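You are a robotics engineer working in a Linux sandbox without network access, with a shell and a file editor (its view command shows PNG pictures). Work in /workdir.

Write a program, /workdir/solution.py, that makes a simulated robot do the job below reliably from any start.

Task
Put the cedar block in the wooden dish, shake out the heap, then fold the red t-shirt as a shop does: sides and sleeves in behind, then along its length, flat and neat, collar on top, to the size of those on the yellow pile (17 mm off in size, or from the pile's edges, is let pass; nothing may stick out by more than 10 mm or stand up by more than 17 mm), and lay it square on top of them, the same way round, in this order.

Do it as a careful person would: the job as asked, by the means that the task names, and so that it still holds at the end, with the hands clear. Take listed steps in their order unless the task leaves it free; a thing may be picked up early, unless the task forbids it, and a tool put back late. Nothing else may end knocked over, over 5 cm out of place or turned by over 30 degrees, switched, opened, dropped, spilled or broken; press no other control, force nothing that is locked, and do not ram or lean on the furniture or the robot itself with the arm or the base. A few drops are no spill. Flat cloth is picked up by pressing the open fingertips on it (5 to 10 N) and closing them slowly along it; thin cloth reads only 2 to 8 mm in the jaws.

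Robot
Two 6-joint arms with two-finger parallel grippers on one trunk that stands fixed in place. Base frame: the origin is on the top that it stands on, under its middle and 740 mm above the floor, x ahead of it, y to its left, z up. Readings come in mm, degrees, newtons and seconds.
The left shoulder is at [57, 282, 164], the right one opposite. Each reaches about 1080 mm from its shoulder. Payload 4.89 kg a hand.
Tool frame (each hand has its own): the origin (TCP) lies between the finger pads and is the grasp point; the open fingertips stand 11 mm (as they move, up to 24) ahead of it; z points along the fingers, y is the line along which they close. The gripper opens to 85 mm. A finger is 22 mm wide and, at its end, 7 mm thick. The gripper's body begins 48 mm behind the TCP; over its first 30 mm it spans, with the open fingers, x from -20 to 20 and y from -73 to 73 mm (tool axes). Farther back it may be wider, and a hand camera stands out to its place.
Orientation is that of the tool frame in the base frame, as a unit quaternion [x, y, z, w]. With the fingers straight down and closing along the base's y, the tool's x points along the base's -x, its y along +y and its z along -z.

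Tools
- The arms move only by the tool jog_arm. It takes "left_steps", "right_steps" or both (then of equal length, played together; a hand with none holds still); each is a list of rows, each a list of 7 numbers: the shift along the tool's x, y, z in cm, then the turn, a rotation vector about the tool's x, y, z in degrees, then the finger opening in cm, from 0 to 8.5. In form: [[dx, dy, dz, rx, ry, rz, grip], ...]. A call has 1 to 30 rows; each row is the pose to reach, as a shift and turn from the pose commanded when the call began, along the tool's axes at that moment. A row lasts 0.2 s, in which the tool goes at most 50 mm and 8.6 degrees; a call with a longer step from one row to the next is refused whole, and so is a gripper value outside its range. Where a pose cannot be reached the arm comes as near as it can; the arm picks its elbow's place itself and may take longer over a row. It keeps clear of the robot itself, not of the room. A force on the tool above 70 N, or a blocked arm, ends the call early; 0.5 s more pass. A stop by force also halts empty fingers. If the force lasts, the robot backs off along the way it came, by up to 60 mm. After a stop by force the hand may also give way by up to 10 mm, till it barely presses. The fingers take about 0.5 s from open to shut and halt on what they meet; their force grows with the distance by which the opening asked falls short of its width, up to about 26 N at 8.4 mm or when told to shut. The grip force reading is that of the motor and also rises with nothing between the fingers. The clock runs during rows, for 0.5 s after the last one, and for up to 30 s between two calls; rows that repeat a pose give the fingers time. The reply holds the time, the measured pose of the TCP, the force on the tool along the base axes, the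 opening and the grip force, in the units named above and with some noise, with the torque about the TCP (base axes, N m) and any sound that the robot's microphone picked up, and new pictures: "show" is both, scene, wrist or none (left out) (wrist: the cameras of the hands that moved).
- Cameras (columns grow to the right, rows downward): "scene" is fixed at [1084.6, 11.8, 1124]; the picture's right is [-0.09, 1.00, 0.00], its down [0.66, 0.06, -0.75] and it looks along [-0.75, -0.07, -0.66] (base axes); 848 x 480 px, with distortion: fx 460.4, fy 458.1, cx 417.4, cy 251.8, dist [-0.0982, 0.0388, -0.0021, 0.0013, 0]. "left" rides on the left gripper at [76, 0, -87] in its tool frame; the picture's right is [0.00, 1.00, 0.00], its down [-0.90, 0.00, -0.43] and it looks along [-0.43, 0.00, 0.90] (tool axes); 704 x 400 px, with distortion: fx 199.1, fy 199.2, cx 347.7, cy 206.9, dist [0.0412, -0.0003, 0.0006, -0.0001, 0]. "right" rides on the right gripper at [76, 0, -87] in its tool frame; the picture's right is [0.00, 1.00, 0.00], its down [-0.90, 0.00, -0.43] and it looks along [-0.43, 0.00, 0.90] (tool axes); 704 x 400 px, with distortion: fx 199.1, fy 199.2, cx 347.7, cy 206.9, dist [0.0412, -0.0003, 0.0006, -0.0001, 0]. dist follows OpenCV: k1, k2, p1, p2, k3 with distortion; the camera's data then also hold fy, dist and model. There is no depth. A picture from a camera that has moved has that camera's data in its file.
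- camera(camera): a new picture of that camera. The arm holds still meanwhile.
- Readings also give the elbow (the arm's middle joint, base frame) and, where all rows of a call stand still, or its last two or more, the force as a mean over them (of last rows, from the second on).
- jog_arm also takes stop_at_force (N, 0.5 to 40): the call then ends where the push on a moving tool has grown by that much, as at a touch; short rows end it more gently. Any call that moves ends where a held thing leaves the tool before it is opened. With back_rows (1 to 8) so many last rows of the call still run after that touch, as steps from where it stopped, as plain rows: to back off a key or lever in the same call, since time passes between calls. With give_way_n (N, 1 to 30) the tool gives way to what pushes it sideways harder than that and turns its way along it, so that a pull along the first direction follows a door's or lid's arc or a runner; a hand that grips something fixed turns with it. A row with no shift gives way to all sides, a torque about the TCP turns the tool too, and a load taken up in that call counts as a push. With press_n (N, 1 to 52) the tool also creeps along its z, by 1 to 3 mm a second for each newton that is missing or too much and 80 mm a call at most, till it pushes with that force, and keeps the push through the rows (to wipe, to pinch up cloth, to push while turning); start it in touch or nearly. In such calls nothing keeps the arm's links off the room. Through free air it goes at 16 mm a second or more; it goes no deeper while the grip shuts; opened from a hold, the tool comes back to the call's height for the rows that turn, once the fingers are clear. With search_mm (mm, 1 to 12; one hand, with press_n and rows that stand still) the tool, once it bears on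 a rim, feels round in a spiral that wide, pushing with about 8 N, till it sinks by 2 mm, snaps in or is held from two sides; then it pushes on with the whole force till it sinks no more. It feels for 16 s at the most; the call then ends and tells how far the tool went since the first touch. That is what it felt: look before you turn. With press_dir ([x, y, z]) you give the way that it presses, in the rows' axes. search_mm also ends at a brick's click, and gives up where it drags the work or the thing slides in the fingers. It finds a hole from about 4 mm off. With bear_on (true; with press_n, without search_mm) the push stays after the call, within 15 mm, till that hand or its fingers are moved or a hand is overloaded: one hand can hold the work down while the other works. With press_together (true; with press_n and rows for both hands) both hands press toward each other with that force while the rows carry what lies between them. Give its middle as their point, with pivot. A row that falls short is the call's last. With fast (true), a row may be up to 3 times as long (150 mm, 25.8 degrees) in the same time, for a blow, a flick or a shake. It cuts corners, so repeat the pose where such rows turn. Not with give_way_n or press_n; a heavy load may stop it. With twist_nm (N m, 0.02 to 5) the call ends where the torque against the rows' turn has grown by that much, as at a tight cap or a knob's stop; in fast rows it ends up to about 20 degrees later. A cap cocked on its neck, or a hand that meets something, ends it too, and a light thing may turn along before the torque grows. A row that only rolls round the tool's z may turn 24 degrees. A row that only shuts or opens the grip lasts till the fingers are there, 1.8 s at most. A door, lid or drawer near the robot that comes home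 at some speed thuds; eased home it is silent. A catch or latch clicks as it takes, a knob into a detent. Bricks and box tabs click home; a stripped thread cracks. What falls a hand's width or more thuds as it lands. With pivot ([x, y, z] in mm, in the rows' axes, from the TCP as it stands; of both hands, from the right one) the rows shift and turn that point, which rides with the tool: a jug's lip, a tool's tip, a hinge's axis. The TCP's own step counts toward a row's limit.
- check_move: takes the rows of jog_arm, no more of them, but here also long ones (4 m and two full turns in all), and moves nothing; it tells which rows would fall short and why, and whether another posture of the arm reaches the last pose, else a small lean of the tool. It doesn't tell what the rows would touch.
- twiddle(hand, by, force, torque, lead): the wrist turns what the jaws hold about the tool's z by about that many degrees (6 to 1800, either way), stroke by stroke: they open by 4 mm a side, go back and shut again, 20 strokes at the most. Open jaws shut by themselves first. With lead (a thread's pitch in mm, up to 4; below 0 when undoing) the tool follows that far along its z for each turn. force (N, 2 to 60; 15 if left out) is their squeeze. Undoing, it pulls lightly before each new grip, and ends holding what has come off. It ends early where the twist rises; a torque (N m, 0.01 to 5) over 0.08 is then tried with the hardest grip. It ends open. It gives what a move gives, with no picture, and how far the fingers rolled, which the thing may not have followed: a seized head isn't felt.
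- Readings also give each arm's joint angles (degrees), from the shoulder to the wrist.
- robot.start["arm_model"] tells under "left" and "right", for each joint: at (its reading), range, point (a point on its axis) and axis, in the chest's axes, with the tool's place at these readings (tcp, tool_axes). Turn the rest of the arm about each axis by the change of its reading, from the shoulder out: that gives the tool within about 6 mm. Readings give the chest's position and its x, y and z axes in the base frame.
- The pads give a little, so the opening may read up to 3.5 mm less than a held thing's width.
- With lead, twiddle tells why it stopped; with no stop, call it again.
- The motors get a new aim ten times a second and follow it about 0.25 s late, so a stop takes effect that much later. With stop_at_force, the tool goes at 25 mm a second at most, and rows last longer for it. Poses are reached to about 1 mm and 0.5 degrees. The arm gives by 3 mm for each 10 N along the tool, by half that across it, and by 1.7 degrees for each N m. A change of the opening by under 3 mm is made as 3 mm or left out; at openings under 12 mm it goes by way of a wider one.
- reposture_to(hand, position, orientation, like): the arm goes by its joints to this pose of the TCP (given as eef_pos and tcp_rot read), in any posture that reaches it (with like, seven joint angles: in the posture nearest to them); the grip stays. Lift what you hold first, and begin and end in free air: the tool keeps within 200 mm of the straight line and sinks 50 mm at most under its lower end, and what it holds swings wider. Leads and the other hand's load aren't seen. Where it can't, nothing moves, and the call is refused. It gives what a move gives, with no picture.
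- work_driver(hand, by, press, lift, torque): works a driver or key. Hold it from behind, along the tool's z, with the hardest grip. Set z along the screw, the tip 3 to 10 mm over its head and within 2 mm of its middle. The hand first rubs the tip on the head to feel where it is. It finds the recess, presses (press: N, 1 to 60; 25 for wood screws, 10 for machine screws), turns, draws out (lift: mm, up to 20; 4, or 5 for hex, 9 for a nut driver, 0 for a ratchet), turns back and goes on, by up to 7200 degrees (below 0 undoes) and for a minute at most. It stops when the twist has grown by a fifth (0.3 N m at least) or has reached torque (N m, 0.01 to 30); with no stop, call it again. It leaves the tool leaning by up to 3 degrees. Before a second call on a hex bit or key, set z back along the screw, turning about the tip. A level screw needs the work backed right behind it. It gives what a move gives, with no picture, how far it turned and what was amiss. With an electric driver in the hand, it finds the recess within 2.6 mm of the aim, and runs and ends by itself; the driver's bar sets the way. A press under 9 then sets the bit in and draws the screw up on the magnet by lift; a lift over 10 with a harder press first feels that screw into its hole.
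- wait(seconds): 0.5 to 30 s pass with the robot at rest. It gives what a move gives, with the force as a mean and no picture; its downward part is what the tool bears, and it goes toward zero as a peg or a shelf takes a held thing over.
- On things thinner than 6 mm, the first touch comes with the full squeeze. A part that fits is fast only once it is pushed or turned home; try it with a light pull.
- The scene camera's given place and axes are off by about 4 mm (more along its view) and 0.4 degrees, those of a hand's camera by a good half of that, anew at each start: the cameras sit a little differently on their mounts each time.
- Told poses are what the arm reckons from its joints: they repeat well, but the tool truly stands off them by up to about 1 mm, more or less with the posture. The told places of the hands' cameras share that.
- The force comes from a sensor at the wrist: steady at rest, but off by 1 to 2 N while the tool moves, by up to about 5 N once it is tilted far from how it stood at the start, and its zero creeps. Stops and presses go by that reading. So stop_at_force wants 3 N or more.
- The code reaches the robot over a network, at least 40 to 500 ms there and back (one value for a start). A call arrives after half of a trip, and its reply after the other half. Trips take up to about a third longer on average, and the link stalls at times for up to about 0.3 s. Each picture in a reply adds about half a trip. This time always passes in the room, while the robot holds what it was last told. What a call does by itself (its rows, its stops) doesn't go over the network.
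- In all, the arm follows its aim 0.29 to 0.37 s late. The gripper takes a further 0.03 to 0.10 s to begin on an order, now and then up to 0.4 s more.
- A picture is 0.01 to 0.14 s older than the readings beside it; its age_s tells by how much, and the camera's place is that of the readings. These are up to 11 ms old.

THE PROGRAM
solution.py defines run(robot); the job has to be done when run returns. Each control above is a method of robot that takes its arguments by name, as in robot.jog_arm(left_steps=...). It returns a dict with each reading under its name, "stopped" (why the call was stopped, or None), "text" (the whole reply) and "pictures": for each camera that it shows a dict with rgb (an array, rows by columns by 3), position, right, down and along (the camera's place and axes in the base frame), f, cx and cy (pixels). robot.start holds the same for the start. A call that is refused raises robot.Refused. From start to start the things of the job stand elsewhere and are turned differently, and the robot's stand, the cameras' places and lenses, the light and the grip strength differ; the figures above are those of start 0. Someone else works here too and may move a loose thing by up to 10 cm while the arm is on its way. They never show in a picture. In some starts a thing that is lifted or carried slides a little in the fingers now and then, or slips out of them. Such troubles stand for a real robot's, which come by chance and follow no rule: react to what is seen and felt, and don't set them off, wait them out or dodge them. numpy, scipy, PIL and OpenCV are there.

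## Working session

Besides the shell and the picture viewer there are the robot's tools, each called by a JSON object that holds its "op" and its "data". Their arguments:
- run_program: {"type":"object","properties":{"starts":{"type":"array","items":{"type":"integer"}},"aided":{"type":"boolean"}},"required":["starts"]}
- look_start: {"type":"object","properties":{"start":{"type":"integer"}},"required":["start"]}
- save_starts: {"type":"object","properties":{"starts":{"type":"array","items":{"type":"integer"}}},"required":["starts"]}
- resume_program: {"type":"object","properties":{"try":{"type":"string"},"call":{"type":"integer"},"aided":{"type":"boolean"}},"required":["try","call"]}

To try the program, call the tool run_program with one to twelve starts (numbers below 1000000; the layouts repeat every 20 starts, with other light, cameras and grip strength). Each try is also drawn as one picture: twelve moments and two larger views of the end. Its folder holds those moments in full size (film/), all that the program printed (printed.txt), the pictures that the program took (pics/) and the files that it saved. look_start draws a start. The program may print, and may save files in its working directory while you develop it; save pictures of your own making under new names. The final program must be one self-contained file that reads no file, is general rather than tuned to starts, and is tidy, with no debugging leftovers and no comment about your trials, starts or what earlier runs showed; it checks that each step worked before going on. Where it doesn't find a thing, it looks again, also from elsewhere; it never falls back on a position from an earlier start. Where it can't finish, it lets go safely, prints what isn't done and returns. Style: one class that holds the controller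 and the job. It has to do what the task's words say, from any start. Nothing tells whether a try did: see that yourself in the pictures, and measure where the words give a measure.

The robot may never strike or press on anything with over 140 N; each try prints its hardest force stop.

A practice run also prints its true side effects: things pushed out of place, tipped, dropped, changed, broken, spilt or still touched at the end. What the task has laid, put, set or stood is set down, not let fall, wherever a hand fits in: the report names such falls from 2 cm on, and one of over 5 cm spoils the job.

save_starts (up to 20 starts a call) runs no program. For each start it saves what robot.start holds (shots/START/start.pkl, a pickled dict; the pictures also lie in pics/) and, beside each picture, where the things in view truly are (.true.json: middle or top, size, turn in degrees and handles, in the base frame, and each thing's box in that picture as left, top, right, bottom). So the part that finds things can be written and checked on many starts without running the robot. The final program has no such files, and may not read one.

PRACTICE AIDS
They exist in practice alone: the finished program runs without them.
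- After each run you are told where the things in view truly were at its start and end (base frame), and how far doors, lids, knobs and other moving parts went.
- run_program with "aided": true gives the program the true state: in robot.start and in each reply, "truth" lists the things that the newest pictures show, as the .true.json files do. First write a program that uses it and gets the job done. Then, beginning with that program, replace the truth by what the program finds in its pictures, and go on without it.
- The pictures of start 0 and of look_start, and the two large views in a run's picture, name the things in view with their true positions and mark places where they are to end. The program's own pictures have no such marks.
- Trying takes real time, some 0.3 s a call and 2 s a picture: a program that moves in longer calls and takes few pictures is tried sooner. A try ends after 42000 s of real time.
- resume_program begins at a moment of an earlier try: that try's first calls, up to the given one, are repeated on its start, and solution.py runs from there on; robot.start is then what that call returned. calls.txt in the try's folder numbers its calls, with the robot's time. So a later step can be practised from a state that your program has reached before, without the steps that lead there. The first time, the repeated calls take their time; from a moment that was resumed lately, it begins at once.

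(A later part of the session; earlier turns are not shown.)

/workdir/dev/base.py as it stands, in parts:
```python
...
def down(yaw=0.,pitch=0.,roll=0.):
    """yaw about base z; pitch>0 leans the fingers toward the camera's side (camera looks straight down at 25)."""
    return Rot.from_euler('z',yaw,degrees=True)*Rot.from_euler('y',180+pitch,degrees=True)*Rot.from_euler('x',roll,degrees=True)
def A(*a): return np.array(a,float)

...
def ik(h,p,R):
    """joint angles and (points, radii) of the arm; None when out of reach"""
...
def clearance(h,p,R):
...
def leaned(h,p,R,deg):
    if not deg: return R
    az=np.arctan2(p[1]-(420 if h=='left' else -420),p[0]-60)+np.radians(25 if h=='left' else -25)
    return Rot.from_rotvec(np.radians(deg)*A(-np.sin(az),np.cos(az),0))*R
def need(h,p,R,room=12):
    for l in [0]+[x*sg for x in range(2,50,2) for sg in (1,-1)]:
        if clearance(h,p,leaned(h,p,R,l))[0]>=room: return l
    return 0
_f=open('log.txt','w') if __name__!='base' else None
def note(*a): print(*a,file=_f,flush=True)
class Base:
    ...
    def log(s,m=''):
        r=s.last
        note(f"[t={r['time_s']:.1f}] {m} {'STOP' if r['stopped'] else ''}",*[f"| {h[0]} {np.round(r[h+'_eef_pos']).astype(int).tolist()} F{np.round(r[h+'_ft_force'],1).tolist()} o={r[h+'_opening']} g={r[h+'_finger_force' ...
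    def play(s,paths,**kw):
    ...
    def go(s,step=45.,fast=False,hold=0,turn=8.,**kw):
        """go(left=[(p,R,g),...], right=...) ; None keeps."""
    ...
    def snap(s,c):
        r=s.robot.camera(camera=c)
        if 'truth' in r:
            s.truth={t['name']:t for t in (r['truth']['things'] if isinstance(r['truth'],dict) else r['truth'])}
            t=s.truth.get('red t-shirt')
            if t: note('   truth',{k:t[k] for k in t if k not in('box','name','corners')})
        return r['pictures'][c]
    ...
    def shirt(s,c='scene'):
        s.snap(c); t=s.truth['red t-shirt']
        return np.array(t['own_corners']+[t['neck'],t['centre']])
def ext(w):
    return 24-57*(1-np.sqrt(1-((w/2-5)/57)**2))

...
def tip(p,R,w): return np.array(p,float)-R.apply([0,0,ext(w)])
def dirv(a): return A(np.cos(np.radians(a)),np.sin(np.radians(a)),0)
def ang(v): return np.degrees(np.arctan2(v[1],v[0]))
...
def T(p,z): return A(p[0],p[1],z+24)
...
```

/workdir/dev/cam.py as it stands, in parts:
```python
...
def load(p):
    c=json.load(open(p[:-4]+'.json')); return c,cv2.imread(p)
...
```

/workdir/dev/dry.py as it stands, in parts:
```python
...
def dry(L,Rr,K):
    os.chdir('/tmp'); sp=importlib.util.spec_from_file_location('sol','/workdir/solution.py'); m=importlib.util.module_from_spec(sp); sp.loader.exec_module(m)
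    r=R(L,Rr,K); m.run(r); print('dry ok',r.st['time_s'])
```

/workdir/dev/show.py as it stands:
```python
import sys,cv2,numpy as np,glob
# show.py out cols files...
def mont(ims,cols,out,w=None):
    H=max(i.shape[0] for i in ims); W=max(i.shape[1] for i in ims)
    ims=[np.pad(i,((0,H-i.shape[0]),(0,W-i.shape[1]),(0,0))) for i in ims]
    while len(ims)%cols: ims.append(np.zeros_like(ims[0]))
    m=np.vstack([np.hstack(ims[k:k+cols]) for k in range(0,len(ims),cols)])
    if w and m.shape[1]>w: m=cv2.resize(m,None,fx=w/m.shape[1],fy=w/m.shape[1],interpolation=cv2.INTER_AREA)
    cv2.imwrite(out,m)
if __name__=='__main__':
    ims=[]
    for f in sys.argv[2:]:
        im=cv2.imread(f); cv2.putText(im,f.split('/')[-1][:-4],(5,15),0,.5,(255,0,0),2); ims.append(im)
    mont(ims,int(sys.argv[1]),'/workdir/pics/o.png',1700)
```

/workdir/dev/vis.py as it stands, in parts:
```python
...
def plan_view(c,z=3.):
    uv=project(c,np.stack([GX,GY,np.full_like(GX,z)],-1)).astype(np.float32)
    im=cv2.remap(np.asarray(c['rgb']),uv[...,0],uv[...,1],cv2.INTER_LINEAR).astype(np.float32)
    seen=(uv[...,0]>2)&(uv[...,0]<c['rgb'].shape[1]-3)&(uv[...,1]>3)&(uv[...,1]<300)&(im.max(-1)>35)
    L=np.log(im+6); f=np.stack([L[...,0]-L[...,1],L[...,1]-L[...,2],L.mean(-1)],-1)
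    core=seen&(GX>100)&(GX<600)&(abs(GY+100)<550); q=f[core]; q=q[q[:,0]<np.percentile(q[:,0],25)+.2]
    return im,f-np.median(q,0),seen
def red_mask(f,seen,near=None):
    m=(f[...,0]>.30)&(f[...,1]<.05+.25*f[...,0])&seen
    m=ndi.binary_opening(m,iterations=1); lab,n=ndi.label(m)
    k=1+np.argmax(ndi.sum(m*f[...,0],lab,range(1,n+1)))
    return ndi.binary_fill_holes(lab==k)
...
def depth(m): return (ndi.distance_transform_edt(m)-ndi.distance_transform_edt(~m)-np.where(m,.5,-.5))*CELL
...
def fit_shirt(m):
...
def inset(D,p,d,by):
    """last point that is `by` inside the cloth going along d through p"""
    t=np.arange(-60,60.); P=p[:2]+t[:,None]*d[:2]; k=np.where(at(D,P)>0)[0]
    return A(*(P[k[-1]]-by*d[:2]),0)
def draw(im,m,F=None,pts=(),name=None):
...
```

{"op": "resume_program", "data": {"try": "010_start5", "call": 80, "aided": true}}

```text
start 5: the program ran to its end; ended at 232 s after 22 calls; force stops 0; side effects: none; picture: runs/011_start5/film.png
truly, at the start (base frame, mm): cedar block middle [493.0, 233.0, 51.0], turned 107.0 degrees; wooden dish top [550.0, -510.0, 5.0], turned 118.0 degrees; red t-shirt middle [165.0, 203.0, 31.0], its own corners (two of the hem, then the upper outer ends) [[232.0, 208.0, 2.0], [174.0, 201.0, 2.0], [127.0, 299.0, 1.0], [222.0, 130.0, 1.0]], the middle of its top edge [64.0, 208.0, 2.0], 20% lying open; folded child t-shirt middle [475.0, 232.0, 31.0], turned 93.0 degrees; folded child t-shirt middle [478.0, 235.0, 10.0], turned 91.0 degrees
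truly, at the end (base frame, mm): cedar block middle [493.0, 233.0, 51.0], turned 107.0 degrees; wooden dish top [550.0, -510.0, 5.0], turned 118.0 degrees; red t-shirt middle [350.0, -138.0, 7.0], its own corners (two of the hem, then the upper outer ends) [[507.0, -307.0, 10.0], [564.0, -177.0, 2.0], [262.0, -49.0, 1.0], [260.0, -74.0, 1.0]], the middle of its top edge [177.0, -36.0, 2.0], 62% lying open; folded child t-shirt middle [475.0, 232.0, 31.0], turned 93.0 degrees; folded child t-shirt middle [478.0, 235.0, 10.0], turned 91.0 degrees
302.9077594280243
633.5930731296539
```

```bash
cd /workdir; d=$(ls -d runs/* | tail -1); cat $d/log.txt; ls $d $d/pics; tail -22 $d/calls.txt; python3 dev/show.py 2 $d/{a,b,c}.png $d/pics/*scene.png
```

```text
   truth {'centre': [354.0, -141.0, 6.0], 'top_z': 29.0, 'own_corners': [[456.0, -372.0, 2.0], [575.0, -121.0, 4.0], [406.0, 102.0, 9.0], [215.0, -188.0, 1.0]], 'lies_open': 0.87, 'neck': [184.0, -35.0, 7.0]}
[t=182.7] grab  | l [169, -140, 26] F[-0.3, -0.8, 6.0] o=2.6 g=43.9 | r [479, -334, 27] F[-0.9, 0.1, 3.2] o=3.6 g=33.6
[t=185.9] up  | l [252, 2, 189] F[1.2, -0.6, -0.7] o=2.3 g=43.7 | r [567, -195, 190] F[-0.5, -0.4, -0.5] o=3.6 g=33.0
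   truth {'centre': [396.0, -69.0, 73.0], 'top_z': 179.0, 'own_corners': [[574.0, -201.0, 130.0], [577.0, -126.0, 4.0], [395.0, 100.0, 10.0], [282.0, -33.0, 39.0]], 'lies_open': 0.32, 'neck': [230.0, 32.0, 99.0]}
[t=188.8] down  | l [164, -142, 32] F[2.3, 1.0, 2.4] o=2.6 g=43.9 | r [478, -340, 32] F[0.2, 0.3, 0.9] o=3.6 g=33.2
   truth {'centre': [355.0, -135.0, 6.0], 'top_z': 32.0, 'own_corners': [[503.0, -317.0, 4.0], [579.0, -129.0, 4.0], [390.0, 97.0, 10.0], [260.0, -74.0, 1.0]], 'lies_open': 0.73, 'neck': [177.0, -51.0, 14.0]}
   truth {'centre': [355.0, -134.0, 6.0], 'top_z': 29.0, 'own_corners': [[502.0, -316.0, 4.0], [578.0, -129.0, 4.0], [390.0, 97.0, 10.0], [260.0, -74.0, 1.0]], 'lies_open': 0.74, 'neck': [172.0, -46.0, 5.0]}
[t=216.4] grab  | l [267, 24, 26] F[0.8, -0.5, 5.1] o=2.3 g=7.6 | r [565, -178, 26] F[0.3, 1.5, 4.6] o=3.3 g=44.0
[t=218.8] up  | l [172, -111, 189] F[1.0, -0.5, -0.1] o=2.3 g=7.0 | r [475, -316, 190] F[-0.6, 0.5, -0.3] o=3.3 g=43.9
   truth {'centre': [308.0, -201.0, 70.0], 'top_z': 177.0, 'own_corners': [[505.0, -312.0, 8.0], [484.0, -305.0, 131.0], [236.0, -100.0, 48.0], [260.0, -73.0, 1.0]], 'lies_open': 0.23, 'neck': [143.0, -93.0, 61.0]}
[t=221.6] down  | l [266, 29, 32] F[0.9, -0.2, 1.9] o=2.3 g=7.4 | r [569, -176, 31] F[-0.7, -0.5, 0.8] o=3.3 g=43.9
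   truth {'centre': [350.0, -137.0, 7.0], 'top_z': 31.0, 'own_corners': [[507.0, -307.0, 10.0], [568.0, -174.0, 1.0], [262.0, -49.0, 1.0], [260.0, -74.0, 1.0]], 'lies_open': 0.61, 'neck': [179.0, -36.0, 6.0]}
   truth {'centre': [350.0, -138.0, 7.0], 'top_z': 31.0, 'own_corners': [[507.0, -307.0, 10.0], [564.0, -177.0, 2.0], [262.0, -49.0, 1.0], [260.0, -74.0, 1.0]], 'lies_open': 0.62, 'neck': [177.0, -36.0, 2.0]}
runs/011_start5:
a.png
b.png
c.png
calls.txt
film
film.png
log.txt
pics
printed.txt
solution.py

runs/011_start5/pics:
108_right.json
108_right.png
110_right.json
110_right.png
117_scene.json
117_scene.png
119_left.json
119_left.png
122_right.json
122_right.png
129_scene.json
129_scene.png
131_left.json
131_left.png
135_right.json
135_right.png
81 168.6 s jog_arm
82 168.9 s camera
83 173.7 s jog_arm
84 175.1 s jog_arm
85 182.7 s jog_arm
86 185.9 s jog_arm
87 186.1 s camera
88 188.8 s jog_arm
89 188.9 s camera
90 190.6 s jog_arm
91 194.6 s jog_arm
92 194.8 s camera
93 197.8 s jog_arm
94 199.2 s jog_arm
95 216.4 s jog_arm
96 218.8 s jog_arm
97 219.0 s camera
98 221.6 s jog_arm
99 221.8 s camera
100 228.1 s jog_arm
101 231.3 s jog_arm
102 231.5 s camera
```

View /workdir/pics/o.png

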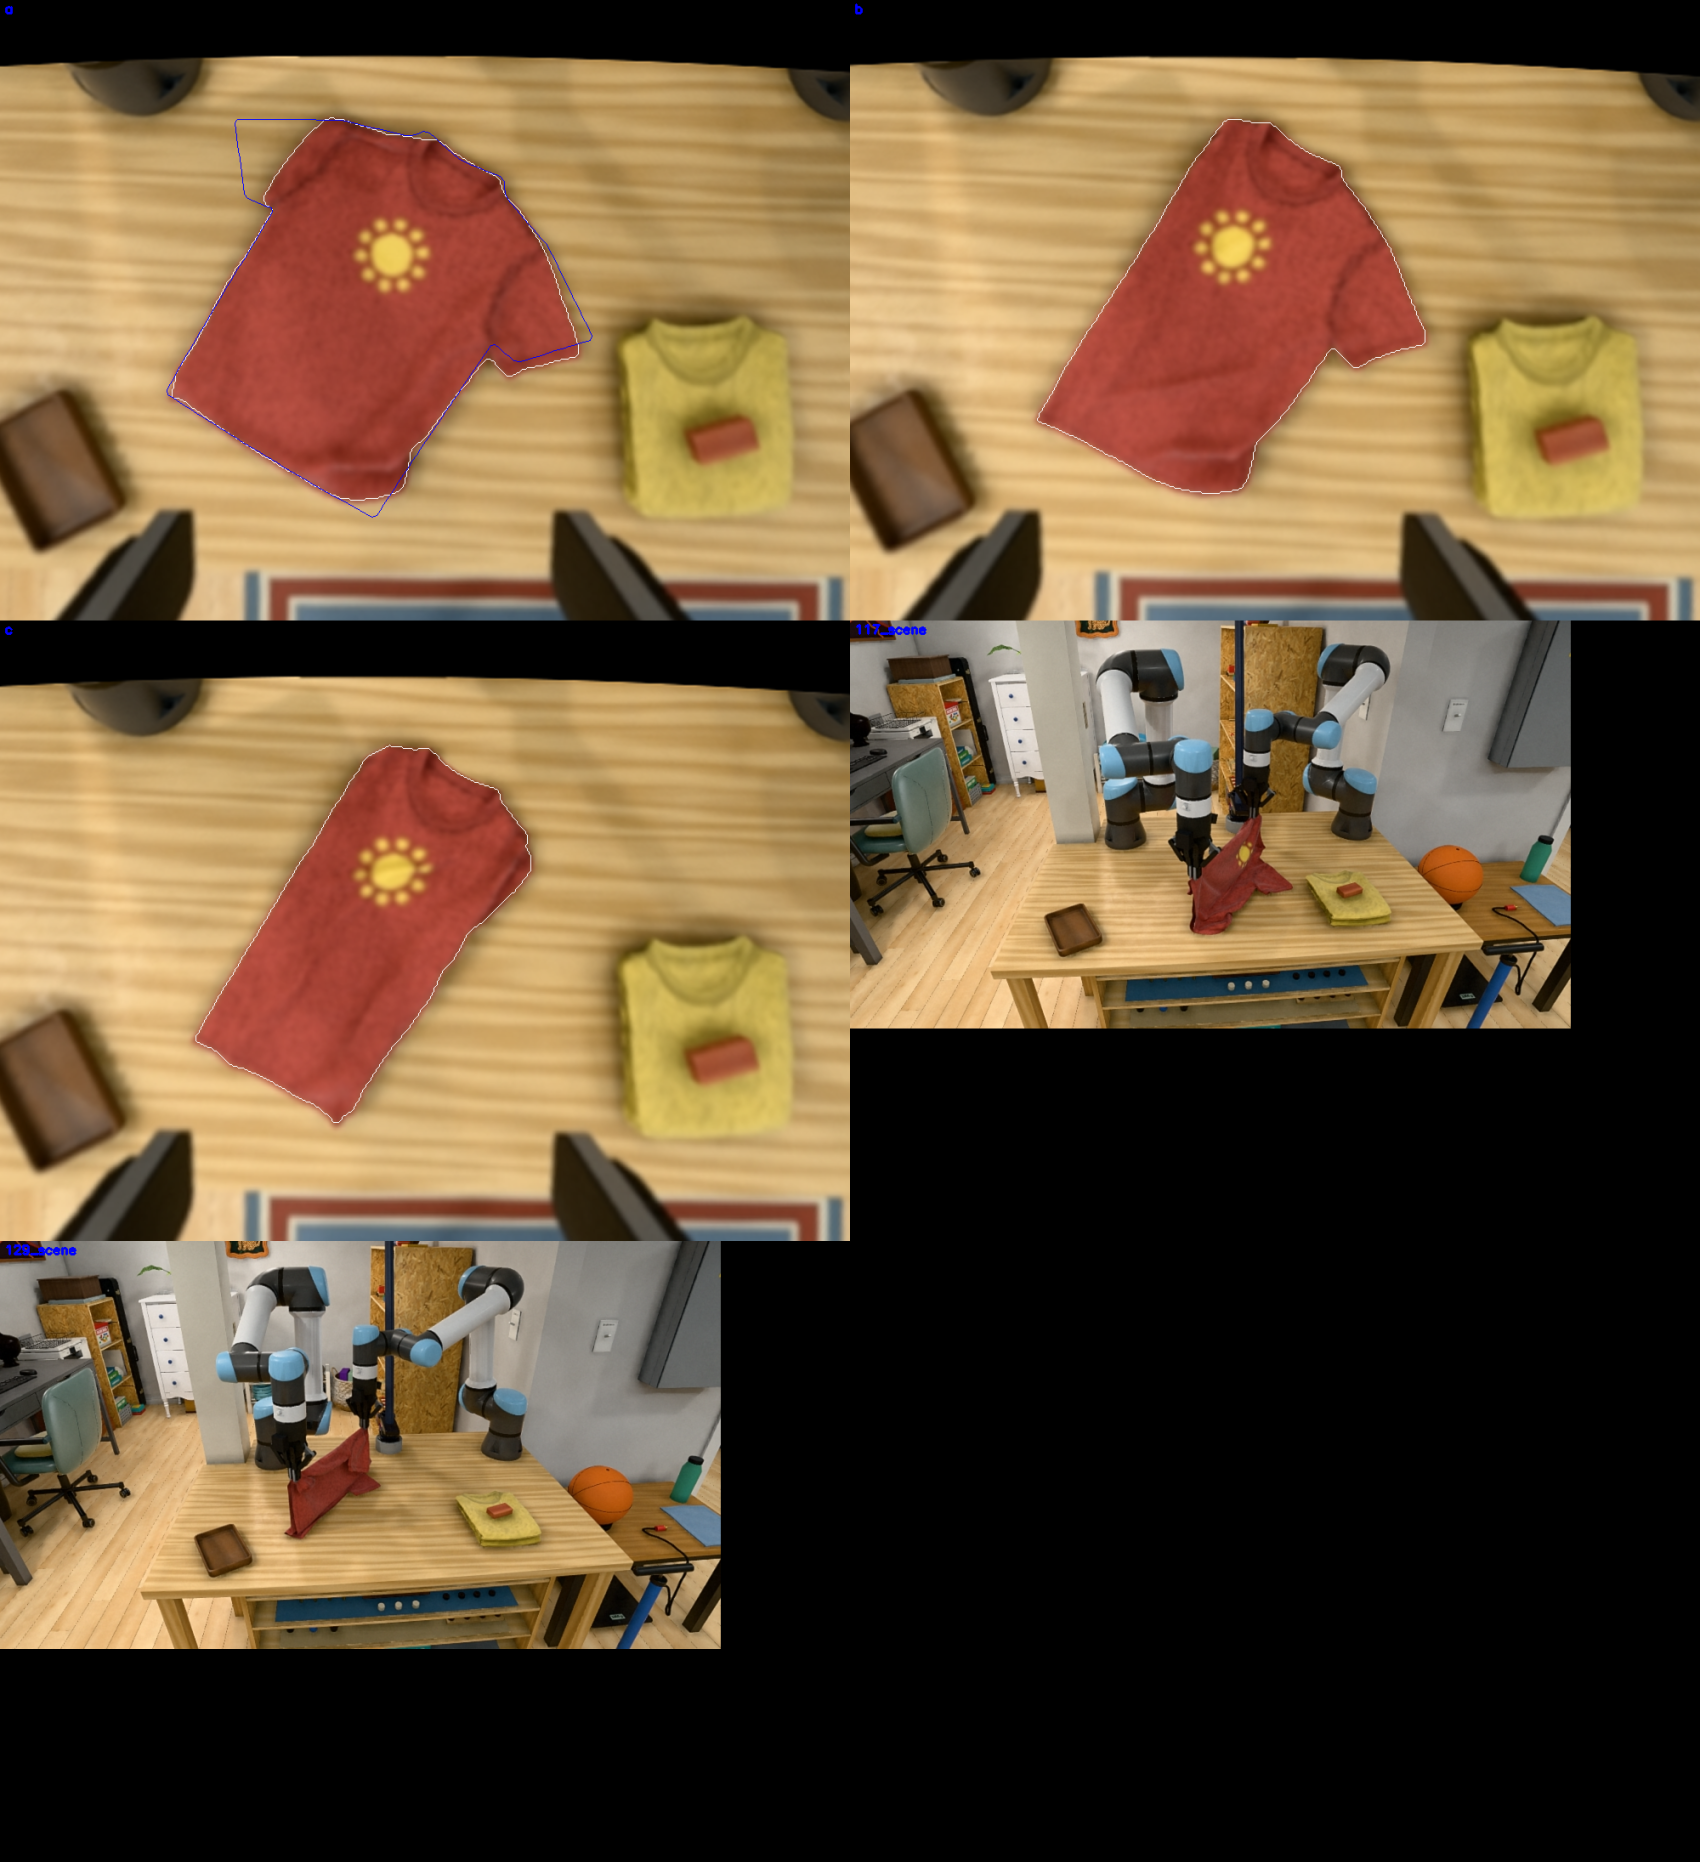

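```bash
cd /workdir; grep -h -B1 -E "grab|pinched" runs/00[6-9]*/log.txt runs/00[6-9]*/printed.txt | grep -v truth | cut -c1-170 | head -70; python3 dev/show.py 2 runs/011_start5/pics/{119,131}_left.png runs/011_start5/pics/135_right.png
```

```text
[t=48.1] pressed  | l [423, -123, 33] F[0.5, 0.2, 1.3] o=39.9 g=0.0 | r [330, -310, 60] F[-0.2, 0.1, 0.0] o=5.6 g=27.5
[t=52.1] pinched  | l [422, -123, 25] F[0.0, -0.3, 5.6] o=2.0 g=43.9 | r [330, -310, 60] F[-0.4, 0.3, -0.2] o=5.6 g=27.2
--
[t=73.2] pressed  | l [519, 72, 32] F[0.4, 0.5, 1.4] o=44.9 g=0.1 | r [318, 25, 31] F[-0.4, 0.2, 0.4] o=44.6 g=0.0
[t=77.0] pinched  | l [520, 71, 26] F[0.4, -0.5, 5.6] o=3.3 g=31.2 | r [319, 25, 28] F[-0.7, -0.1, 5.4] o=3.3 g=40.7
```

View /workdir/pics/o.png

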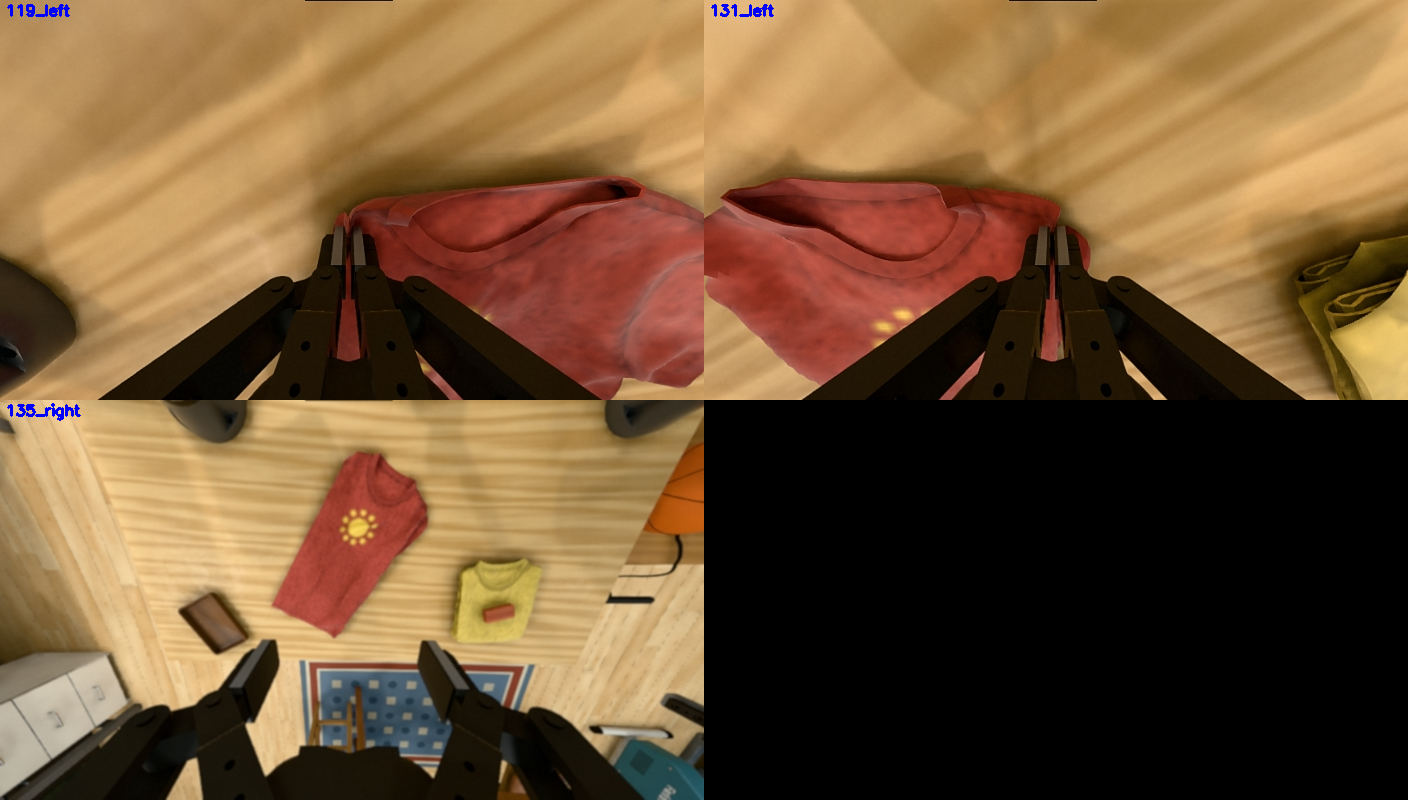

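```bash
cd /workdir; cat > dev/e1.py <<'E'
def look(s,at_,name,z=430,zz=3):
    s.go(left=[(T(s.cmd['left'][0],max(130,s.cmd['left'][0][2]-24)),),(A(520,560,300),down(0),85)],right=[(T(s.cmd['right'][0],max(130,s.cmd['right'][0][2]-24)),),(A(at_[0]+20,at_[1],z),down(0,6),85)])
    c=s.snap('right'); im,ft,seen=plan_view(c,zz); m=red_mask(ft,seen); draw(im,m,name=name+'.png'); return im,m
def grab(s,pts,w=30,zt=0.5,above=60):
    s.go(**{h:[(A(p[0],p[1],ext(w)+above),down(y),w)] for h,(p,y) in pts.items()}); s.log('above')
    paths={}
    for h,(p,y) in pts.items():
        R=s.cmd[h][1]
        paths[h]=[(tip((p[0],p[1],z),R,w),R,w) for z in (above*.55,14,7,zt+2,zt,zt)]+[(tip((p[0],p[1],zt),R,g),R,g) for g in (0,)]
    s.play(paths); s.log('grab')
def run(robot):
    s=Base(robot); C=(360,-140)
    im,m=look(s,C,'a'); D=depth(m)
    b=A(493,233,0); d=A(550,-510,0)
    s.go(right=[(T(b,150),down(107),55),(A(*b[:2],68),)]); s.go(right=(None,None,0)); s.log('block')
    s.go(right=[(T(b,150),),(T(d,150),down(118)),(A(*d[:2],50),)]); s.go(right=(A(*d[:2],32),),step=8); s.log('set'); s.go(right=(None,None,50)); s.go(right=(T(d,200),))
    F,_=fit_shirt(m); u=A(177-535,-36+245,0); u/=np.linalg.norm(u); v=A(-u[1],u[0],0)
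    n=inset(D,A(177,-36,0),u,0); mid=n-u*218
    a=inset(D,mid-v*92,-v,13); b=inset(D,mid+v*92,v,13); y=ang(v); note(a,b,y)
    draw(im,m,pts=[a,b,n],name='a.png')
    s.go(left=(T(a,200),down(y),36),right=(T(b,200),down(y+180),36))
    grab(s,{'left':(a,y),'right':(b,y+180)},w=36)
    hw=np.linalg.norm(a-b)/2+2; mid=(a+b)/2
    s.go(left=[(T(mid-v*hw,60),),(T(mid-v*hw,290),)],right=[(T(mid+v*hw,60),),(T(mid+v*hw,290),)],step=30); s.log('up'); s.shirt()
    P=A(475,232,0); U=dirv(183); V=A(-U[1],U[0],0); Y=ang(V)
    def both(k,z): return dict(left=(T(P+U*k-V*hw,z),down(Y)),right=(T(P+U*k+V*hw,z),down(Y+180)))
    s.go(**both(165,290),step=30,hold=2); s.log('over'); s.shirt()
    s.go(**both(165,235),step=30); s.go(**both(40,170),step=25); s.log('half'); s.shirt()
    w=[both(-100,62),both(-116,52)]
    s.go(left=[x['left'] for x in w],right=[x['right'] for x in w],step=25); s.log('down'); s.shirt()
    s.go(left=(None,None,20),right=(None,None,20)); s.log('open'); s.go(**both(-124,110),step=25)
    im,m=look(s,(475,200),'c',z=330,zz=50); s.shirt(); print(time.time()-s.t0)
E
cat dev/base.py dev/vis.py dev/e1.py > solution.py; cat > /tmp/d.py <<'E'
import sys,json,cv2; sys.path.insert(0,'/workdir/dev')
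import dry
c=json.load(open('/workdir/runs/011_start5/pics/135_right.json')); c['rgb']=cv2.imread('/workdir/runs/011_start5/pics/135_right.png')[...,::-1].copy()
o=dry.R.__init__
def init(s,*a): o(s,*a); s.st['pictures']['right']=c
dry.R.__init__=init
dry.dry(([520,330,300],[0,1,0,0],85),([380,-140,430],[0,1,0,0],85),[[0,0,0]]*5)
E
python3 /tmp/d.py; cat /tmp/log.txt | grep -v truth
```

```text
[t=6.5] block  | l [520, 560, 300] F[0, 0, 0] o=85.0 g=0 | r [493, 233, 68] F[0, 0, 0] o=0.0 g=0
[t=12.7] set  | l [520, 560, 300] F[0, 0, 0] o=85.0 g=0 | r [550, -510, 32] F[0, 0, 0] o=0.0 g=0
[412.94236496 -74.16019417   0.        ] [ 319.67073543 -233.92690887    0.        ] -120.27633498509888
[t=19.9] above  | l [413, -74, 82] F[0, 0, 0] o=36.0 g=0 | r [320, -234, 82] F[0, 0, 0] o=36.0 g=0
[t=21.8] grab  | l [413, -74, 24] F[0, 0, 0] o=0.0 g=0 | r [320, -234, 24] F[0, 0, 0] o=0.0 g=0
[t=24.3] up  | l [414, -72, 314] F[0, 0, 0] o=0.0 g=0 | r [319, -236, 314] F[0, 0, 0] o=0.0 g=0
Traceback (most recent call last):
  File "/tmp/d.py", line 7, in <module>
    dry.dry(([520,330,300],[0,1,0,0],85),([380,-140,430],[0,1,0,0],85),[[0,0,0]]*5)
    ~~~~~~~^^^^^^^^^^^^^^^^^^^^^^^^^^^^^^^^^^^^^^^^^^^^^^^^^^^^^^^^^^^^^^^^^^^^^^^^
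  File "/workdir/dev/dry.py", line 24, in dry
    r=R(L,Rr,K); m.run(r); print('dry ok',r.st['time_s'])
                 ~~~~~^^^
  File "/workdir/solution.py", line 264, in run
    s.go(**both(165,290),step=30,hold=2); s.log('over'); s.shirt()
    ~~~~^^^^^^^^^^^^^^^^^^^^^^^^^^^^^^^^
  File "/workdir/solution.py", line 106, in go
    if n>80: raise RuntimeError('no path %s'%tg)
             ^^^^^^^^^^^^^^^^^^^^^^^^^^^^^^^^^^^
RuntimeError: no path {'left': (array([305.2803789 , 317.73505825, 314.        ]), Rotation.from_matrix(array([[-5.23359562e-02,  9.98629535e-01,  6.40930613e-18],
                            [ 9.98629535e-01,  5.23359562e-02, -1.22296846e-16],
                            [-1.22464680e-16,  0.00000000e+00, -1.00000000e+00]])), np.float64(0.0)), 'right': (array([315.17187463, 128.99407619, 314.        ]), Rotation.from_matrix(array([[ 5.23359562e-02, -9.98629535e-01, -6.40930613e-18],
                            [-9.98629535e-01, -5.23359562e-02,  1.22296846e-16],
                            [-1.22464680e-16,  0.00000000e+00, -1.00000000e+00]])), np.float64(0.0))}
```

```bash
cd /workdir; cat > dev/lay.py <<'E'
import json,numpy as np
def layouts():
    out=[]
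    for k in range(20):
        T={}
        for c in('scene','left','right'):
            t=json.load(open(f'/workdir/shots/{k}/pics/000_{c}.true.json')); t=t['things'] if isinstance(t,dict) else t
            for x in t:
                p=x.get('centre',x.get('middle',x.get('top')))
                n=x['name']+('_top' if 'folded' in x['name'] and p[2]>20 else '')
                T[n]=x
        out.append(T)
    return out
E
cat > /tmp/t.py <<'E'
import sys,json,time; sys.path.insert(0,'dev')
exec(open('dev/base.py').read().replace("open('log.txt','w')","None"))
from lay import layouts
L=layouts(); print(L[0])
E
python3 /tmp/t.py
```

```text
{'cedar block': {'name': 'cedar block', 'centre': [489.0, 259.0, 51.0], 'size': [65.0, 35.0, 18.0], 'yaw': 94.0, 'tilt': 0, 'foot_top_z': [42.0, 60.0], 'box': [617, 85, 691, 116]}, 'wooden dish': {'name': 'wooden dish', 'top': [442.0, -495.0, 5.0], 'size': [100.0, 150.0], 'yaw': 85.0}, 'red t-shirt': {'name': 'red t-shirt', 'centre': [159.0, 197.0, 31.0], 'corners': [[51.0, 221.0, 2.0], [198.0, 104.0, 7.0], [264.0, 186.0, 11.0], [159.0, 311.0, 3.0]], 'top_z': 106.0, 'own_corners': [[227.0, 200.0, 2.0], [169.0, 195.0, 2.0], [124.0, 295.0, 1.0], [214.0, 123.0, 1.0]], 'lies_open': 0.2, 'neck': [59.0, 205.0, 2.0]}, 'folded child t-shirt_top': {'name': 'folded child t-shirt', 'centre': [471.0, 262.0, 31.0], 'size': [189.0, 229.0, 21.0], 'yaw': 80.0, 'tilt': 0, 'foot_top_z': [21.0, 42.0], 'box': [553, -18, 757, 162]}, 'folded child t-shirt': {'name': 'folded child t-shirt', 'centre': [474.0, 265.0, 10.0], 'size': [189.0, 229.0, 21.0], 'yaw': 78.0, 'tilt': 0, 'foot_top_z': [0.0, 21.0], 'box': [543, 11, 638, 162]}}
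```

```bash
cd /workdir; cat > /tmp/t.py <<'E'
import sys,json,time; sys.path.insert(0,'dev')
exec(open('dev/base.py').read().replace("open('log.txt','w')","None"))
from lay import layouts
L=layouts()
for k,t in enumerate(L):
    p=t['folded child t-shirt_top']; d=t.get('wooden dish'); P=A(*p['centre'][:2],0); U=dirv(p['yaw']+90); V=A(-U[1],U[0],0); Y=ang(V)
    row=[]
    for kk,z in ((165,290),(165,235),(120,235),(40,170),(-116,52)):
        for h,sg,y in (('left',-1,Y),('right',1,Y+180)):
            q=T(P+U*kk+V*sg*92,z); l=need(h,q,down(y)); c=clearance(h,q,leaned(h,q,down(y),l))
            if h=='left' or l or c[0]<12: row.append(f"{h[0]}{l:3d}{'' if c[0]>=12 else '!'+c[1]}")
    print(k,p['centre'][:2],p['yaw'],d and (d['top'][:2],d['yaw']),t['red t-shirt']['centre'][:2] if 'red t-shirt' in t else None,row)
print(clearance('left',A(305,318,314),down(-87)),ik('left',A(305,318,314),down(-87)))
E
python3 /tmp/t.py
```

```text
0 [471.0, 262.0] 80.0 ([442.0, -495.0], 85.0) [159.0, 197.0] ['l  0', 'l  0', 'l  0', 'l  2', 'l  0']
1 [417.0, 155.0] 95.0 ([473.0, -518.0], 71.0) [134.0, 201.0] ['l 48', 'l 46', 'l 38', 'l 20', 'l  0']
2 [453.0, 229.0] 93.0 ([490.0, -513.0], 82.0) [179.0, 98.0] ['l  0', 'l  0', 'l  0', 'l 16', 'l  0']Traceback (most recent call last):
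  File "/tmp/t.py", line 12, in <module>
    print(k,p['centre'][:2],p['yaw'],d and (d['top'][:2],d['yaw']),t['red t-shirt']['centre'][:2] if 'red t-shirt' in t else None,row)
                                            ~^^^^^^^
KeyError: 'top'
```

```bash
cd /workdir; sed -i "s/d\['top'\]\[:2\]/d.get('top',d.get('centre'))[:2]/" /tmp/t.py; python3 /tmp/t.py
cat > /tmp/t2.py <<'E'
import sys,json,time; sys.path.insert(0,'dev')
exec(open('dev/base.py').read().replace("open('log.txt','w')","None"))
for z in (30,100,200,300):
    print('z',z, 'rows x=100..600, cols y=-200..500')
    for x in range(100,601,50):
        r=[]
        for y in range(-200,501,50):
            q=A(x,y,z); l=need('left',q,down(-90)); c0=clearance('left',q,down(-90)); c=clearance('left',q,leaned('left',q,down(-90),l))
            r.append(f"{l:3d}{c0[1][0] if c0[0]<12 else ' '}{'!' if c[0]<12 else ' '}")
        print(x,''.join(r))
E
python3 /tmp/t2.py
```

```text
0 [471.0, 262.0] 80.0 ([442.0, -495.0], 85.0) [159.0, 197.0] ['l  0', 'l  0', 'l  0', 'l  2', 'l  0']
1 [417.0, 155.0] 95.0 ([473.0, -518.0], 71.0) [134.0, 201.0] ['l 48', 'l 46', 'l 38', 'l 20', 'l  0']
2 [453.0, 229.0] 93.0 ([490.0, -513.0], 82.0) [179.0, 98.0] ['l  0', 'l  0', 'l  0', 'l 16', 'l  0']
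3 [464.0, 272.0] 100.0 ([519.0, -486.0], 82.0) [130.0, 210.0] ['l  0', 'l  0', 'l  0', 'l  0', 'l  0']
4 [421.0, 212.0] 89.0 ([491.0, -527.0], 108.0) [109.0, 134.0] ['l  0', 'l  0', 'l -4', 'l 20', 'l  0']
5 [475.0, 232.0] 93.0 ([550.0, -510.0], 118.0) [165.0, 203.0] ['l  0', 'l  0', 'l -4', 'l 10', 'l  0']
6 [296.0, 211.0] 123.0 ([325.0, -501.0], 101.0) [-25.0, 161.0] ['l  0!wall', 'l  0!wall', 'l  0!wall', 'l-18', 'l  0']
7 [474.0, 178.0] 89.0 ([492.0, -519.0], 110.0) [185.0, 87.0] ['l 40', 'l 38', 'l 28', 'l  6', 'l  0']
8 [450.0, 224.0] 60.0 ([479.0, -528.0], 89.0) [102.0, 175.0] ['l  0', 'l  0', 'l  0', 'l  2', 'l  0']
9 [441.0, 285.0] 111.0 ([445.0, -482.0], 108.0) [153.0, 196.0] ['l  0', 'l  0', 'l  0', 'l  0', 'l  0']
10 [302.0, 320.0] 111.0 ([280.0, -494.0], 74.0) [6.0, 150.0] ['l 14', 'l 14', 'l 10', 'l  2', 'l  0']
11 [449.0, 255.0] 93.0 ([449.0, -543.0], 105.0) [129.0, 144.0] ['l  0', 'l  0', 'l  0', 'l  0', 'l  0']
12 [446.0, 238.0] 96.0 ([424.0, -504.0], 82.0) [155.0, 211.0] ['l  0', 'l  0', 'l  0', 'l 18', 'l  0']
13 [445.0, 151.0] 73.0 ([455.0, -487.0], 126.0) [178.0, 212.0] ['l-36', 'l-36', 'l 28', 'l  6', 'l  0']
14 [312.0, 278.0] 81.0 ([363.0, -505.0], 120.0) [6.0, 198.0] ['l 24', 'l 24', 'l 10', 'l  0', 'l  0']
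15 [331.0, 200.0] 98.0 ([403.0, -534.0], 90.0) [7.0, 197.0] ['l-10', 'l-10', 'l-12', 'l-22', 'l  0']
16 [418.0, 292.0] 89.0 ([460.0, -565.0], 79.0) [154.0, 205.0] ['l  0', 'l  0', 'l  0', 'l  0', 'l  0']
17 [410.0, 300.0] 73.0 ([440.0, -479.0], 103.0) [162.0, 105.0] ['l  0', 'l  0', 'l  0', 'l  0', 'l  0']
18 [434.0, 303.0] 118.0 ([458.0, -494.0], 84.0) [167.0, 200.0] ['l  0', 'l  0', 'l  0', 'l  0', 'l  0']
19 [396.0, 114.0] 97.0 ([433.0, -483.0], 68.0) [50.0, 160.0] ['l 42', 'r  4', 'l 42', 'r  2', 'l 36', 'l 20', 'l  0']
(np.float64(21.812449983296915), 'wall') (array([ -7.72328329, -37.5542321 , 119.47835683,  81.92412473,
        90.        , -94.72328329]), {'elbow': array([-196.69277612,  385.18755002,  500.93012928]), 'elbow_in': array([-178.14711064,  248.43939357,  500.93012928]), 'w1': array([187.89902305, 437.34555374, 556.        ]), 'w2': array([205.90713301, 304.56111197, 556.        ]), 'w3': array([305., 318., 556.]), 'tcp': array([305., 318., 314.]), 'cam': array([301.02246733, 393.89584464, 401.        ])})
z 30 rows x=100..600, cols y=-200..500
100   0    0    0    0    0    0    0   14w  26w  36w  46r   0r! 46r   0r! 30r 
150   0    0    0    0    0    0    0   12w  24w  34w  42j  22r  28r  28r  38r 
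200   0    0    0    0    0    0    0    6w  20w  28w  34j  14j  16p  16p  12p 
250   0    0    0    0    0    0    0    0   10w  20w  26w   4j   6j   6j   4j 
300   0    0    0    0    0    0    0    0    0    8w  14w   0    0    0    0  
350   0    0    0    0    0    0    0    0    0    0    0    0    0    0    0  
400   0    0    0    0    0    0    0    0    0    0    0    0    0    0    0  
450   0    0    0    0    0    0    0    0    0    0    0    0    0    0    0  
500   0    0    0    0    0    0    0    0    0    0    0    0    0    0    0  
550   0    0    0    0    0    0    0    0    0    0    0    0    0    0    0  
600   0    0    0    0    0    0    0    0    0    0    0    0    0    0    0  
z 100 rows x=100..600, cols y=-200..500
100   0    0    0    0    0    4w  16w  28w  38w  48w   0r! 16r  38r  24r  14r 
150   0    0    0    0    0    0   14w  26w  36w  46w   0    8r  30r  28r   6r 
200   0    0    0    0    0    0   10w  22w  32w  40w   0    0   18p  14p  12p 
250   0    0    0    0    0    0    4w  16w  26w  32w  -2w   0    0    6p   0  
300   0    0    0    0    0    0    0    8w  18w  24w -16w   0    0    0    0  
350   0    0    0    0    0    0    0    0    6w  14w  18w   0    0    0    0  
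400   0    0    0    0    0    0    0    0    0    0    4w   2w   0    0    0  
450   0    0    0    0    0    0    0    0    0    0    0    0    0    0    0  
500   0    0    0    0    0    0    0    0    0    0    0    0    0    0    0  
550   0    0    0    0    0    0    0    0    0    0    0    0    0    0    0  
600   0    0    0    0    0    0    0    0    0    0    0    0    0    0    0  
z 200 rows x=100..600, cols y=-200..500
100   0    0    0    0    6w  18w  26w  38w   0w!  0w!  0r! 16r  38r  24r  14r 
150   0    0    0    0    0   14w  26w  36w  48w   0w!  0    8r  32r  28r   6r 
200   0    0    0    0    0   10w  22w  34w  42w   0w!  0    0   18p  14p  12j 
250   0    0    0    0    0    6w  18w  28w  36w  44w  -2w   0    0   10p   0  
300   0    0    0    0    0    0   10w  20w  28w  34w -12w   0    0    0    0  
350   0    0    0    0    0    0    2w  12w  20w  26w  28w   0    0    0    0  
400   0    0    0    0    0    0    0    2w   8w  14w  18w   0    0    0    0  
450   0    0    0    0    0    0    0    0    0    2w   6w   4w   0    0    0  
500   0    0    0    0    0    0    0    0    0    0    0    0    0    0    0  
550   0    0    0    0    0    0    0    0    0    0    0    0    0    0    0  
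600   0    0    0    0    0    0    0    0    0    0    0    0    0    0    0  
z 300 rows x=100..600, cols y=-200..500
100   0    0    0    2w  12w  22w  30w  42w   0w!  0w!  0r! 16r  36r  24r  14r 
150   0    0    0    0    6w  18w  30w  42w   0w!  0w!  0    8r  30r  24r   6r 
200   0    0    0    0    2w  16w  26w  38w  48w   0w!  0    0   16p  12p   6j 
250   0    0    0    0    0   12w  22w  32w  42w  48w  -2w   0    0    6p   0  
300   0    0    0    0    0    6w  16w  24w  32w  40w -12w   0    0    0    0  
350   0    0    0    0    0    0    8w  16w  24w  30w  32w   0    0    0    0  
400   0    0    0    0    0    0    0    8w  14w  18w  22w   0    0    0    0  
450   0    0    0    0    0    0    0    0    4w   8w  10w  10w   0    0    0  
500   0    0    0    0    0    0    0    0    0    0    0    0    0    0    0  
550   0    0    0    0    0    0    0    0    0    0    0    0    0    0    0  
600   0    0    0    0    0    0    0    0    0    0    0    0    0    0    0  
```

```bash
cd /workdir; python3 - <<'E'
s=open('dev/e1.py').read()
a=s.index("    def both(k,z)")
s=s[:a]+'''    def both(k,z,t=45):
        Q=Rot.from_rotvec(-V*np.radians(t)); o={}
        for h,sg,y in (('left',-1,Y),('right',1,Y+180)):
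            R=Q*down(y); o[h]=(tip(P+U*k+V*sg*hw+A(0,0,z),R,0),R)
        return o
    s.go(**both(160,290),step=30,hold=2); s.log('over'); s.shirt()
    s.go(**both(160,240),step=30); s.go(**both(40,170),step=25); s.log('half'); s.shirt()
    w=[both(-100,66),both(-118,54)]
    s.go(left=[x['left'] for x in w],right=[x['right'] for x in w],step=25); s.log('down'); s.shirt()
    s.go(left=(None,None,20),right=(None,None,20)); s.log('open'); s.go(**both(-160,95),step=25); s.go(**both(-160,150,0))
    im,m=look(s,(475,200),'c',z=330,zz=50); s.shirt(); print(time.time()-s.t0)
'''
open('dev/e1.py','w').write(s)
E
cat dev/base.py dev/vis.py dev/e1.py > solution.py; python3 /tmp/d.py; cat /tmp/log.txt | grep -v truth
```

```text
0.4528958797454834
dry ok 39.300000000000004
[t=6.5] block  | l [520, 560, 300] F[0, 0, 0] o=85.0 g=0 | r [493, 233, 68] F[0, 0, 0] o=0.0 g=0
[t=12.7] set  | l [520, 560, 300] F[0, 0, 0] o=85.0 g=0 | r [550, -510, 32] F[0, 0, 0] o=0.0 g=0
[412.94236496 -74.16019417   0.        ] [ 319.67073543 -233.92690887    0.        ] -120.27633498509888
[t=19.9] above  | l [413, -74, 82] F[0, 0, 0] o=36.0 g=0 | r [320, -234, 82] F[0, 0, 0] o=36.0 g=0
[t=21.8] grab  | l [413, -74, 24] F[0, 0, 0] o=0.0 g=0 | r [320, -234, 24] F[0, 0, 0] o=0.0 g=0
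[t=24.3] up  | l [414, -72, 314] F[0, 0, 0] o=0.0 g=0 | r [319, -236, 314] F[0, 0, 0] o=0.0 g=0
[t=28.0] over  | l [327, 319, 307] F[0, 0, 0] o=0.0 g=0 | r [337, 130, 307] F[0, 0, 0] o=0.0 g=0
[t=30.6] half  | l [447, 325, 187] F[0, 0, 0] o=0.0 g=0 | r [457, 136, 187] F[0, 0, 0] o=0.0 g=0
[t=32.7] down  | l [605, 333, 71] F[0, 0, 0] o=0.0 g=0 | r [615, 145, 71] F[0, 0, 0] o=0.0 g=0
[t=33.4] open  | l [605, 333, 71] F[0, 0, 0] o=20.0 g=0 | r [615, 145, 71] F[0, 0, 0] o=20.0 g=0
```

{"op": "resume_program", "data": {"try": "011_start5", "call": 102, "aided": true}}

```text
start 5: the program ran to its end; ended at 281 s after 26 calls; force stops 0; side effects: none; picture: runs/012_start5/film.png
truly, at the start (base frame, mm): cedar block middle [493.0, 233.0, 51.0], turned 107.0 degrees; wooden dish top [550.0, -510.0, 5.0], turned 118.0 degrees; red t-shirt middle [165.0, 203.0, 31.0], its own corners (two of the hem, then the upper outer ends) [[232.0, 208.0, 2.0], [174.0, 201.0, 2.0], [127.0, 299.0, 1.0], [222.0, 130.0, 1.0]], the middle of its top edge [64.0, 208.0, 2.0], 20% lying open; folded child t-shirt middle [475.0, 232.0, 31.0], turned 93.0 degrees; folded child t-shirt middle [478.0, 235.0, 10.0], turned 91.0 degrees
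truly, at the end (base frame, mm): cedar block middle [552.0, -510.0, 14.0], turned 118.0 degrees; wooden dish top [550.0, -510.0, 5.0], turned 118.0 degrees; red t-shirt middle [500.0, 237.0, 45.0], its own corners (two of the hem, then the upper outer ends) [[410.0, 143.0, 49.0], [404.0, 345.0, 3.0], [426.0, 331.0, 39.0], [442.0, 190.0, 47.0]], the middle of its top edge [387.0, 224.0, 45.0], 37% lying open; folded child t-shirt middle [475.0, 232.0, 31.0], turned 93.0 degrees; folded child t-shirt middle [478.0, 235.0, 10.0], turned 91.0 degrees
288.61308455467224
```

```bash
cd /workdir; d=$(ls -d runs/* | tail -1); cat $d/log.txt; ls $d $d/pics; python3 dev/show.py 2 $d/{a,c}.png $d/pics/*scene.png
```

```text
   truth {'centre': [350.0, -138.0, 7.0], 'top_z': 31.0, 'own_corners': [[507.0, -307.0, 10.0], [564.0, -177.0, 2.0], [262.0, -49.0, 1.0], [260.0, -74.0, 1.0]], 'lies_open': 0.62, 'neck': [177.0, -36.0, 2.0]}
[t=239.5] block  | l [520, 560, 301] F[0.9, 0.1, 0.7] o=85.1 g=0.1 | r [493, 233, 68] F[0.0, 0.0, 0.4] o=34.6 g=43.7
[t=246.3] set  | l [520, 560, 301] F[1.0, -0.7, 0.5] o=85.1 g=0.1 | r [551, -510, 36] F[0.3, 2.3, 11.5] o=34.6 g=43.8
[413.44653593 -73.29659031   0.        ] [ 319.67073543 -233.92690887    0.        ] -120.27633498509888
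[t=255.4] above  | l [414, -74, 82] F[-0.3, 0.3, 0.4] o=35.6 g=0.1 | r [320, -234, 82] F[-0.1, -0.1, 0.2] o=37.6 g=0.1
[t=258.2] grab  | l [414, -74, 27] F[-0.3, 0.0, 9.1] o=3.6 g=38.6 | r [321, -234, 28] F[-0.2, 1.9, 9.0] o=7.3 g=3.8
[t=261.2] up  | l [415, -72, 314] F[1.0, 0.8, 0.8] o=3.3 g=37.0 | r [319, -236, 314] F[0.0, 0.2, -0.3] o=4.3 g=43.9
   truth {'centre': [364.0, -154.0, 196.0], 'top_z': 305.0, 'own_corners': [[330.0, -241.0, 97.0], [468.0, -81.0, 107.0], [407.0, -92.0, 130.0], [337.0, -191.0, 130.0]], 'lies_open': 0.15, 'neck': [340.0, -140.0, 82.0]}
[t=265.4] over  | l [327, 318, 308] F[-0.3, -0.8, 1.1] o=3.3 g=36.6 | r [337, 130, 307] F[-0.2, -0.2, 0.3] o=4.0 g=43.4
   truth {'centre': [305.0, 226.0, 197.0], 'top_z': 302.0, 'own_corners': [[319.0, 148.0, 94.0], [346.0, 335.0, 101.0], [303.0, 309.0, 130.0], [305.0, 188.0, 134.0]], 'lies_open': 0.14, 'neck': [284.0, 225.0, 84.0]}
[t=268.9] half  | l [447, 325, 187] F[-1.0, -2.0, 1.6] o=3.3 g=37.0 | r [457, 136, 187] F[-0.7, 0.5, 0.3] o=4.0 g=43.4
   truth {'centre': [397.0, 231.0, 86.0], 'top_z': 182.0, 'own_corners': [[358.0, 148.0, 3.0], [391.0, 350.0, 1.0], [368.0, 322.0, 24.0], [363.0, 187.0, 45.0]], 'lies_open': 0.2, 'neck': [337.0, 228.0, 2.0]}
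[t=271.6] down  | l [604, 334, 71] F[-0.6, -0.7, 0.7] o=3.3 g=36.9 | r [614, 144, 71] F[-0.6, 0.2, 0.6] o=4.0 g=43.7
   truth {'centre': [501.0, 237.0, 45.0], 'top_z': 67.0, 'own_corners': [[410.0, 143.0, 49.0], [404.0, 345.0, 3.0], [427.0, 330.0, 39.0], [442.0, 189.0, 47.0]], 'lies_open': 0.36, 'neck': [387.0, 224.0, 45.0]}
[t=273.1] open  | l [604, 334, 71] F[-0.1, -0.7, 0.7] o=20.5 g=0.1 | r [614, 144, 70] F[-0.2, 0.1, 0.6] o=20.1 g=0.1
   truth {'centre': [500.0, 237.0, 45.0], 'top_z': 67.0, 'own_corners': [[410.0, 143.0, 49.0], [404.0, 345.0, 3.0], [426.0, 331.0, 39.0], [442.0, 190.0, 47.0]], 'lies_open': 0.37, 'neck': [387.0, 224.0, 45.0]}
   truth {'centre': [500.0, 237.0, 45.0], 'top_z': 67.0, 'own_corners': [[410.0, 143.0, 49.0], [404.0, 345.0, 3.0], [426.0, 331.0, 39.0], [442.0, 190.0, 47.0]], 'lies_open': 0.37, 'neck': [387.0, 224.0, 45.0]}
runs/012_start5:
a.png
c.png
calls.txt
film
film.png
log.txt
pics
printed.txt
solution.py

runs/012_start5/pics:
136_right.json
136_right.png
138_right.json
138_right.png
151_scene.json
151_scene.png
153_scene.json
153_scene.png
156_scene.json
156_scene.png
158_scene.json
158_scene.png
163_right.json
163_right.png
164_scene.json
164_scene.png
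```

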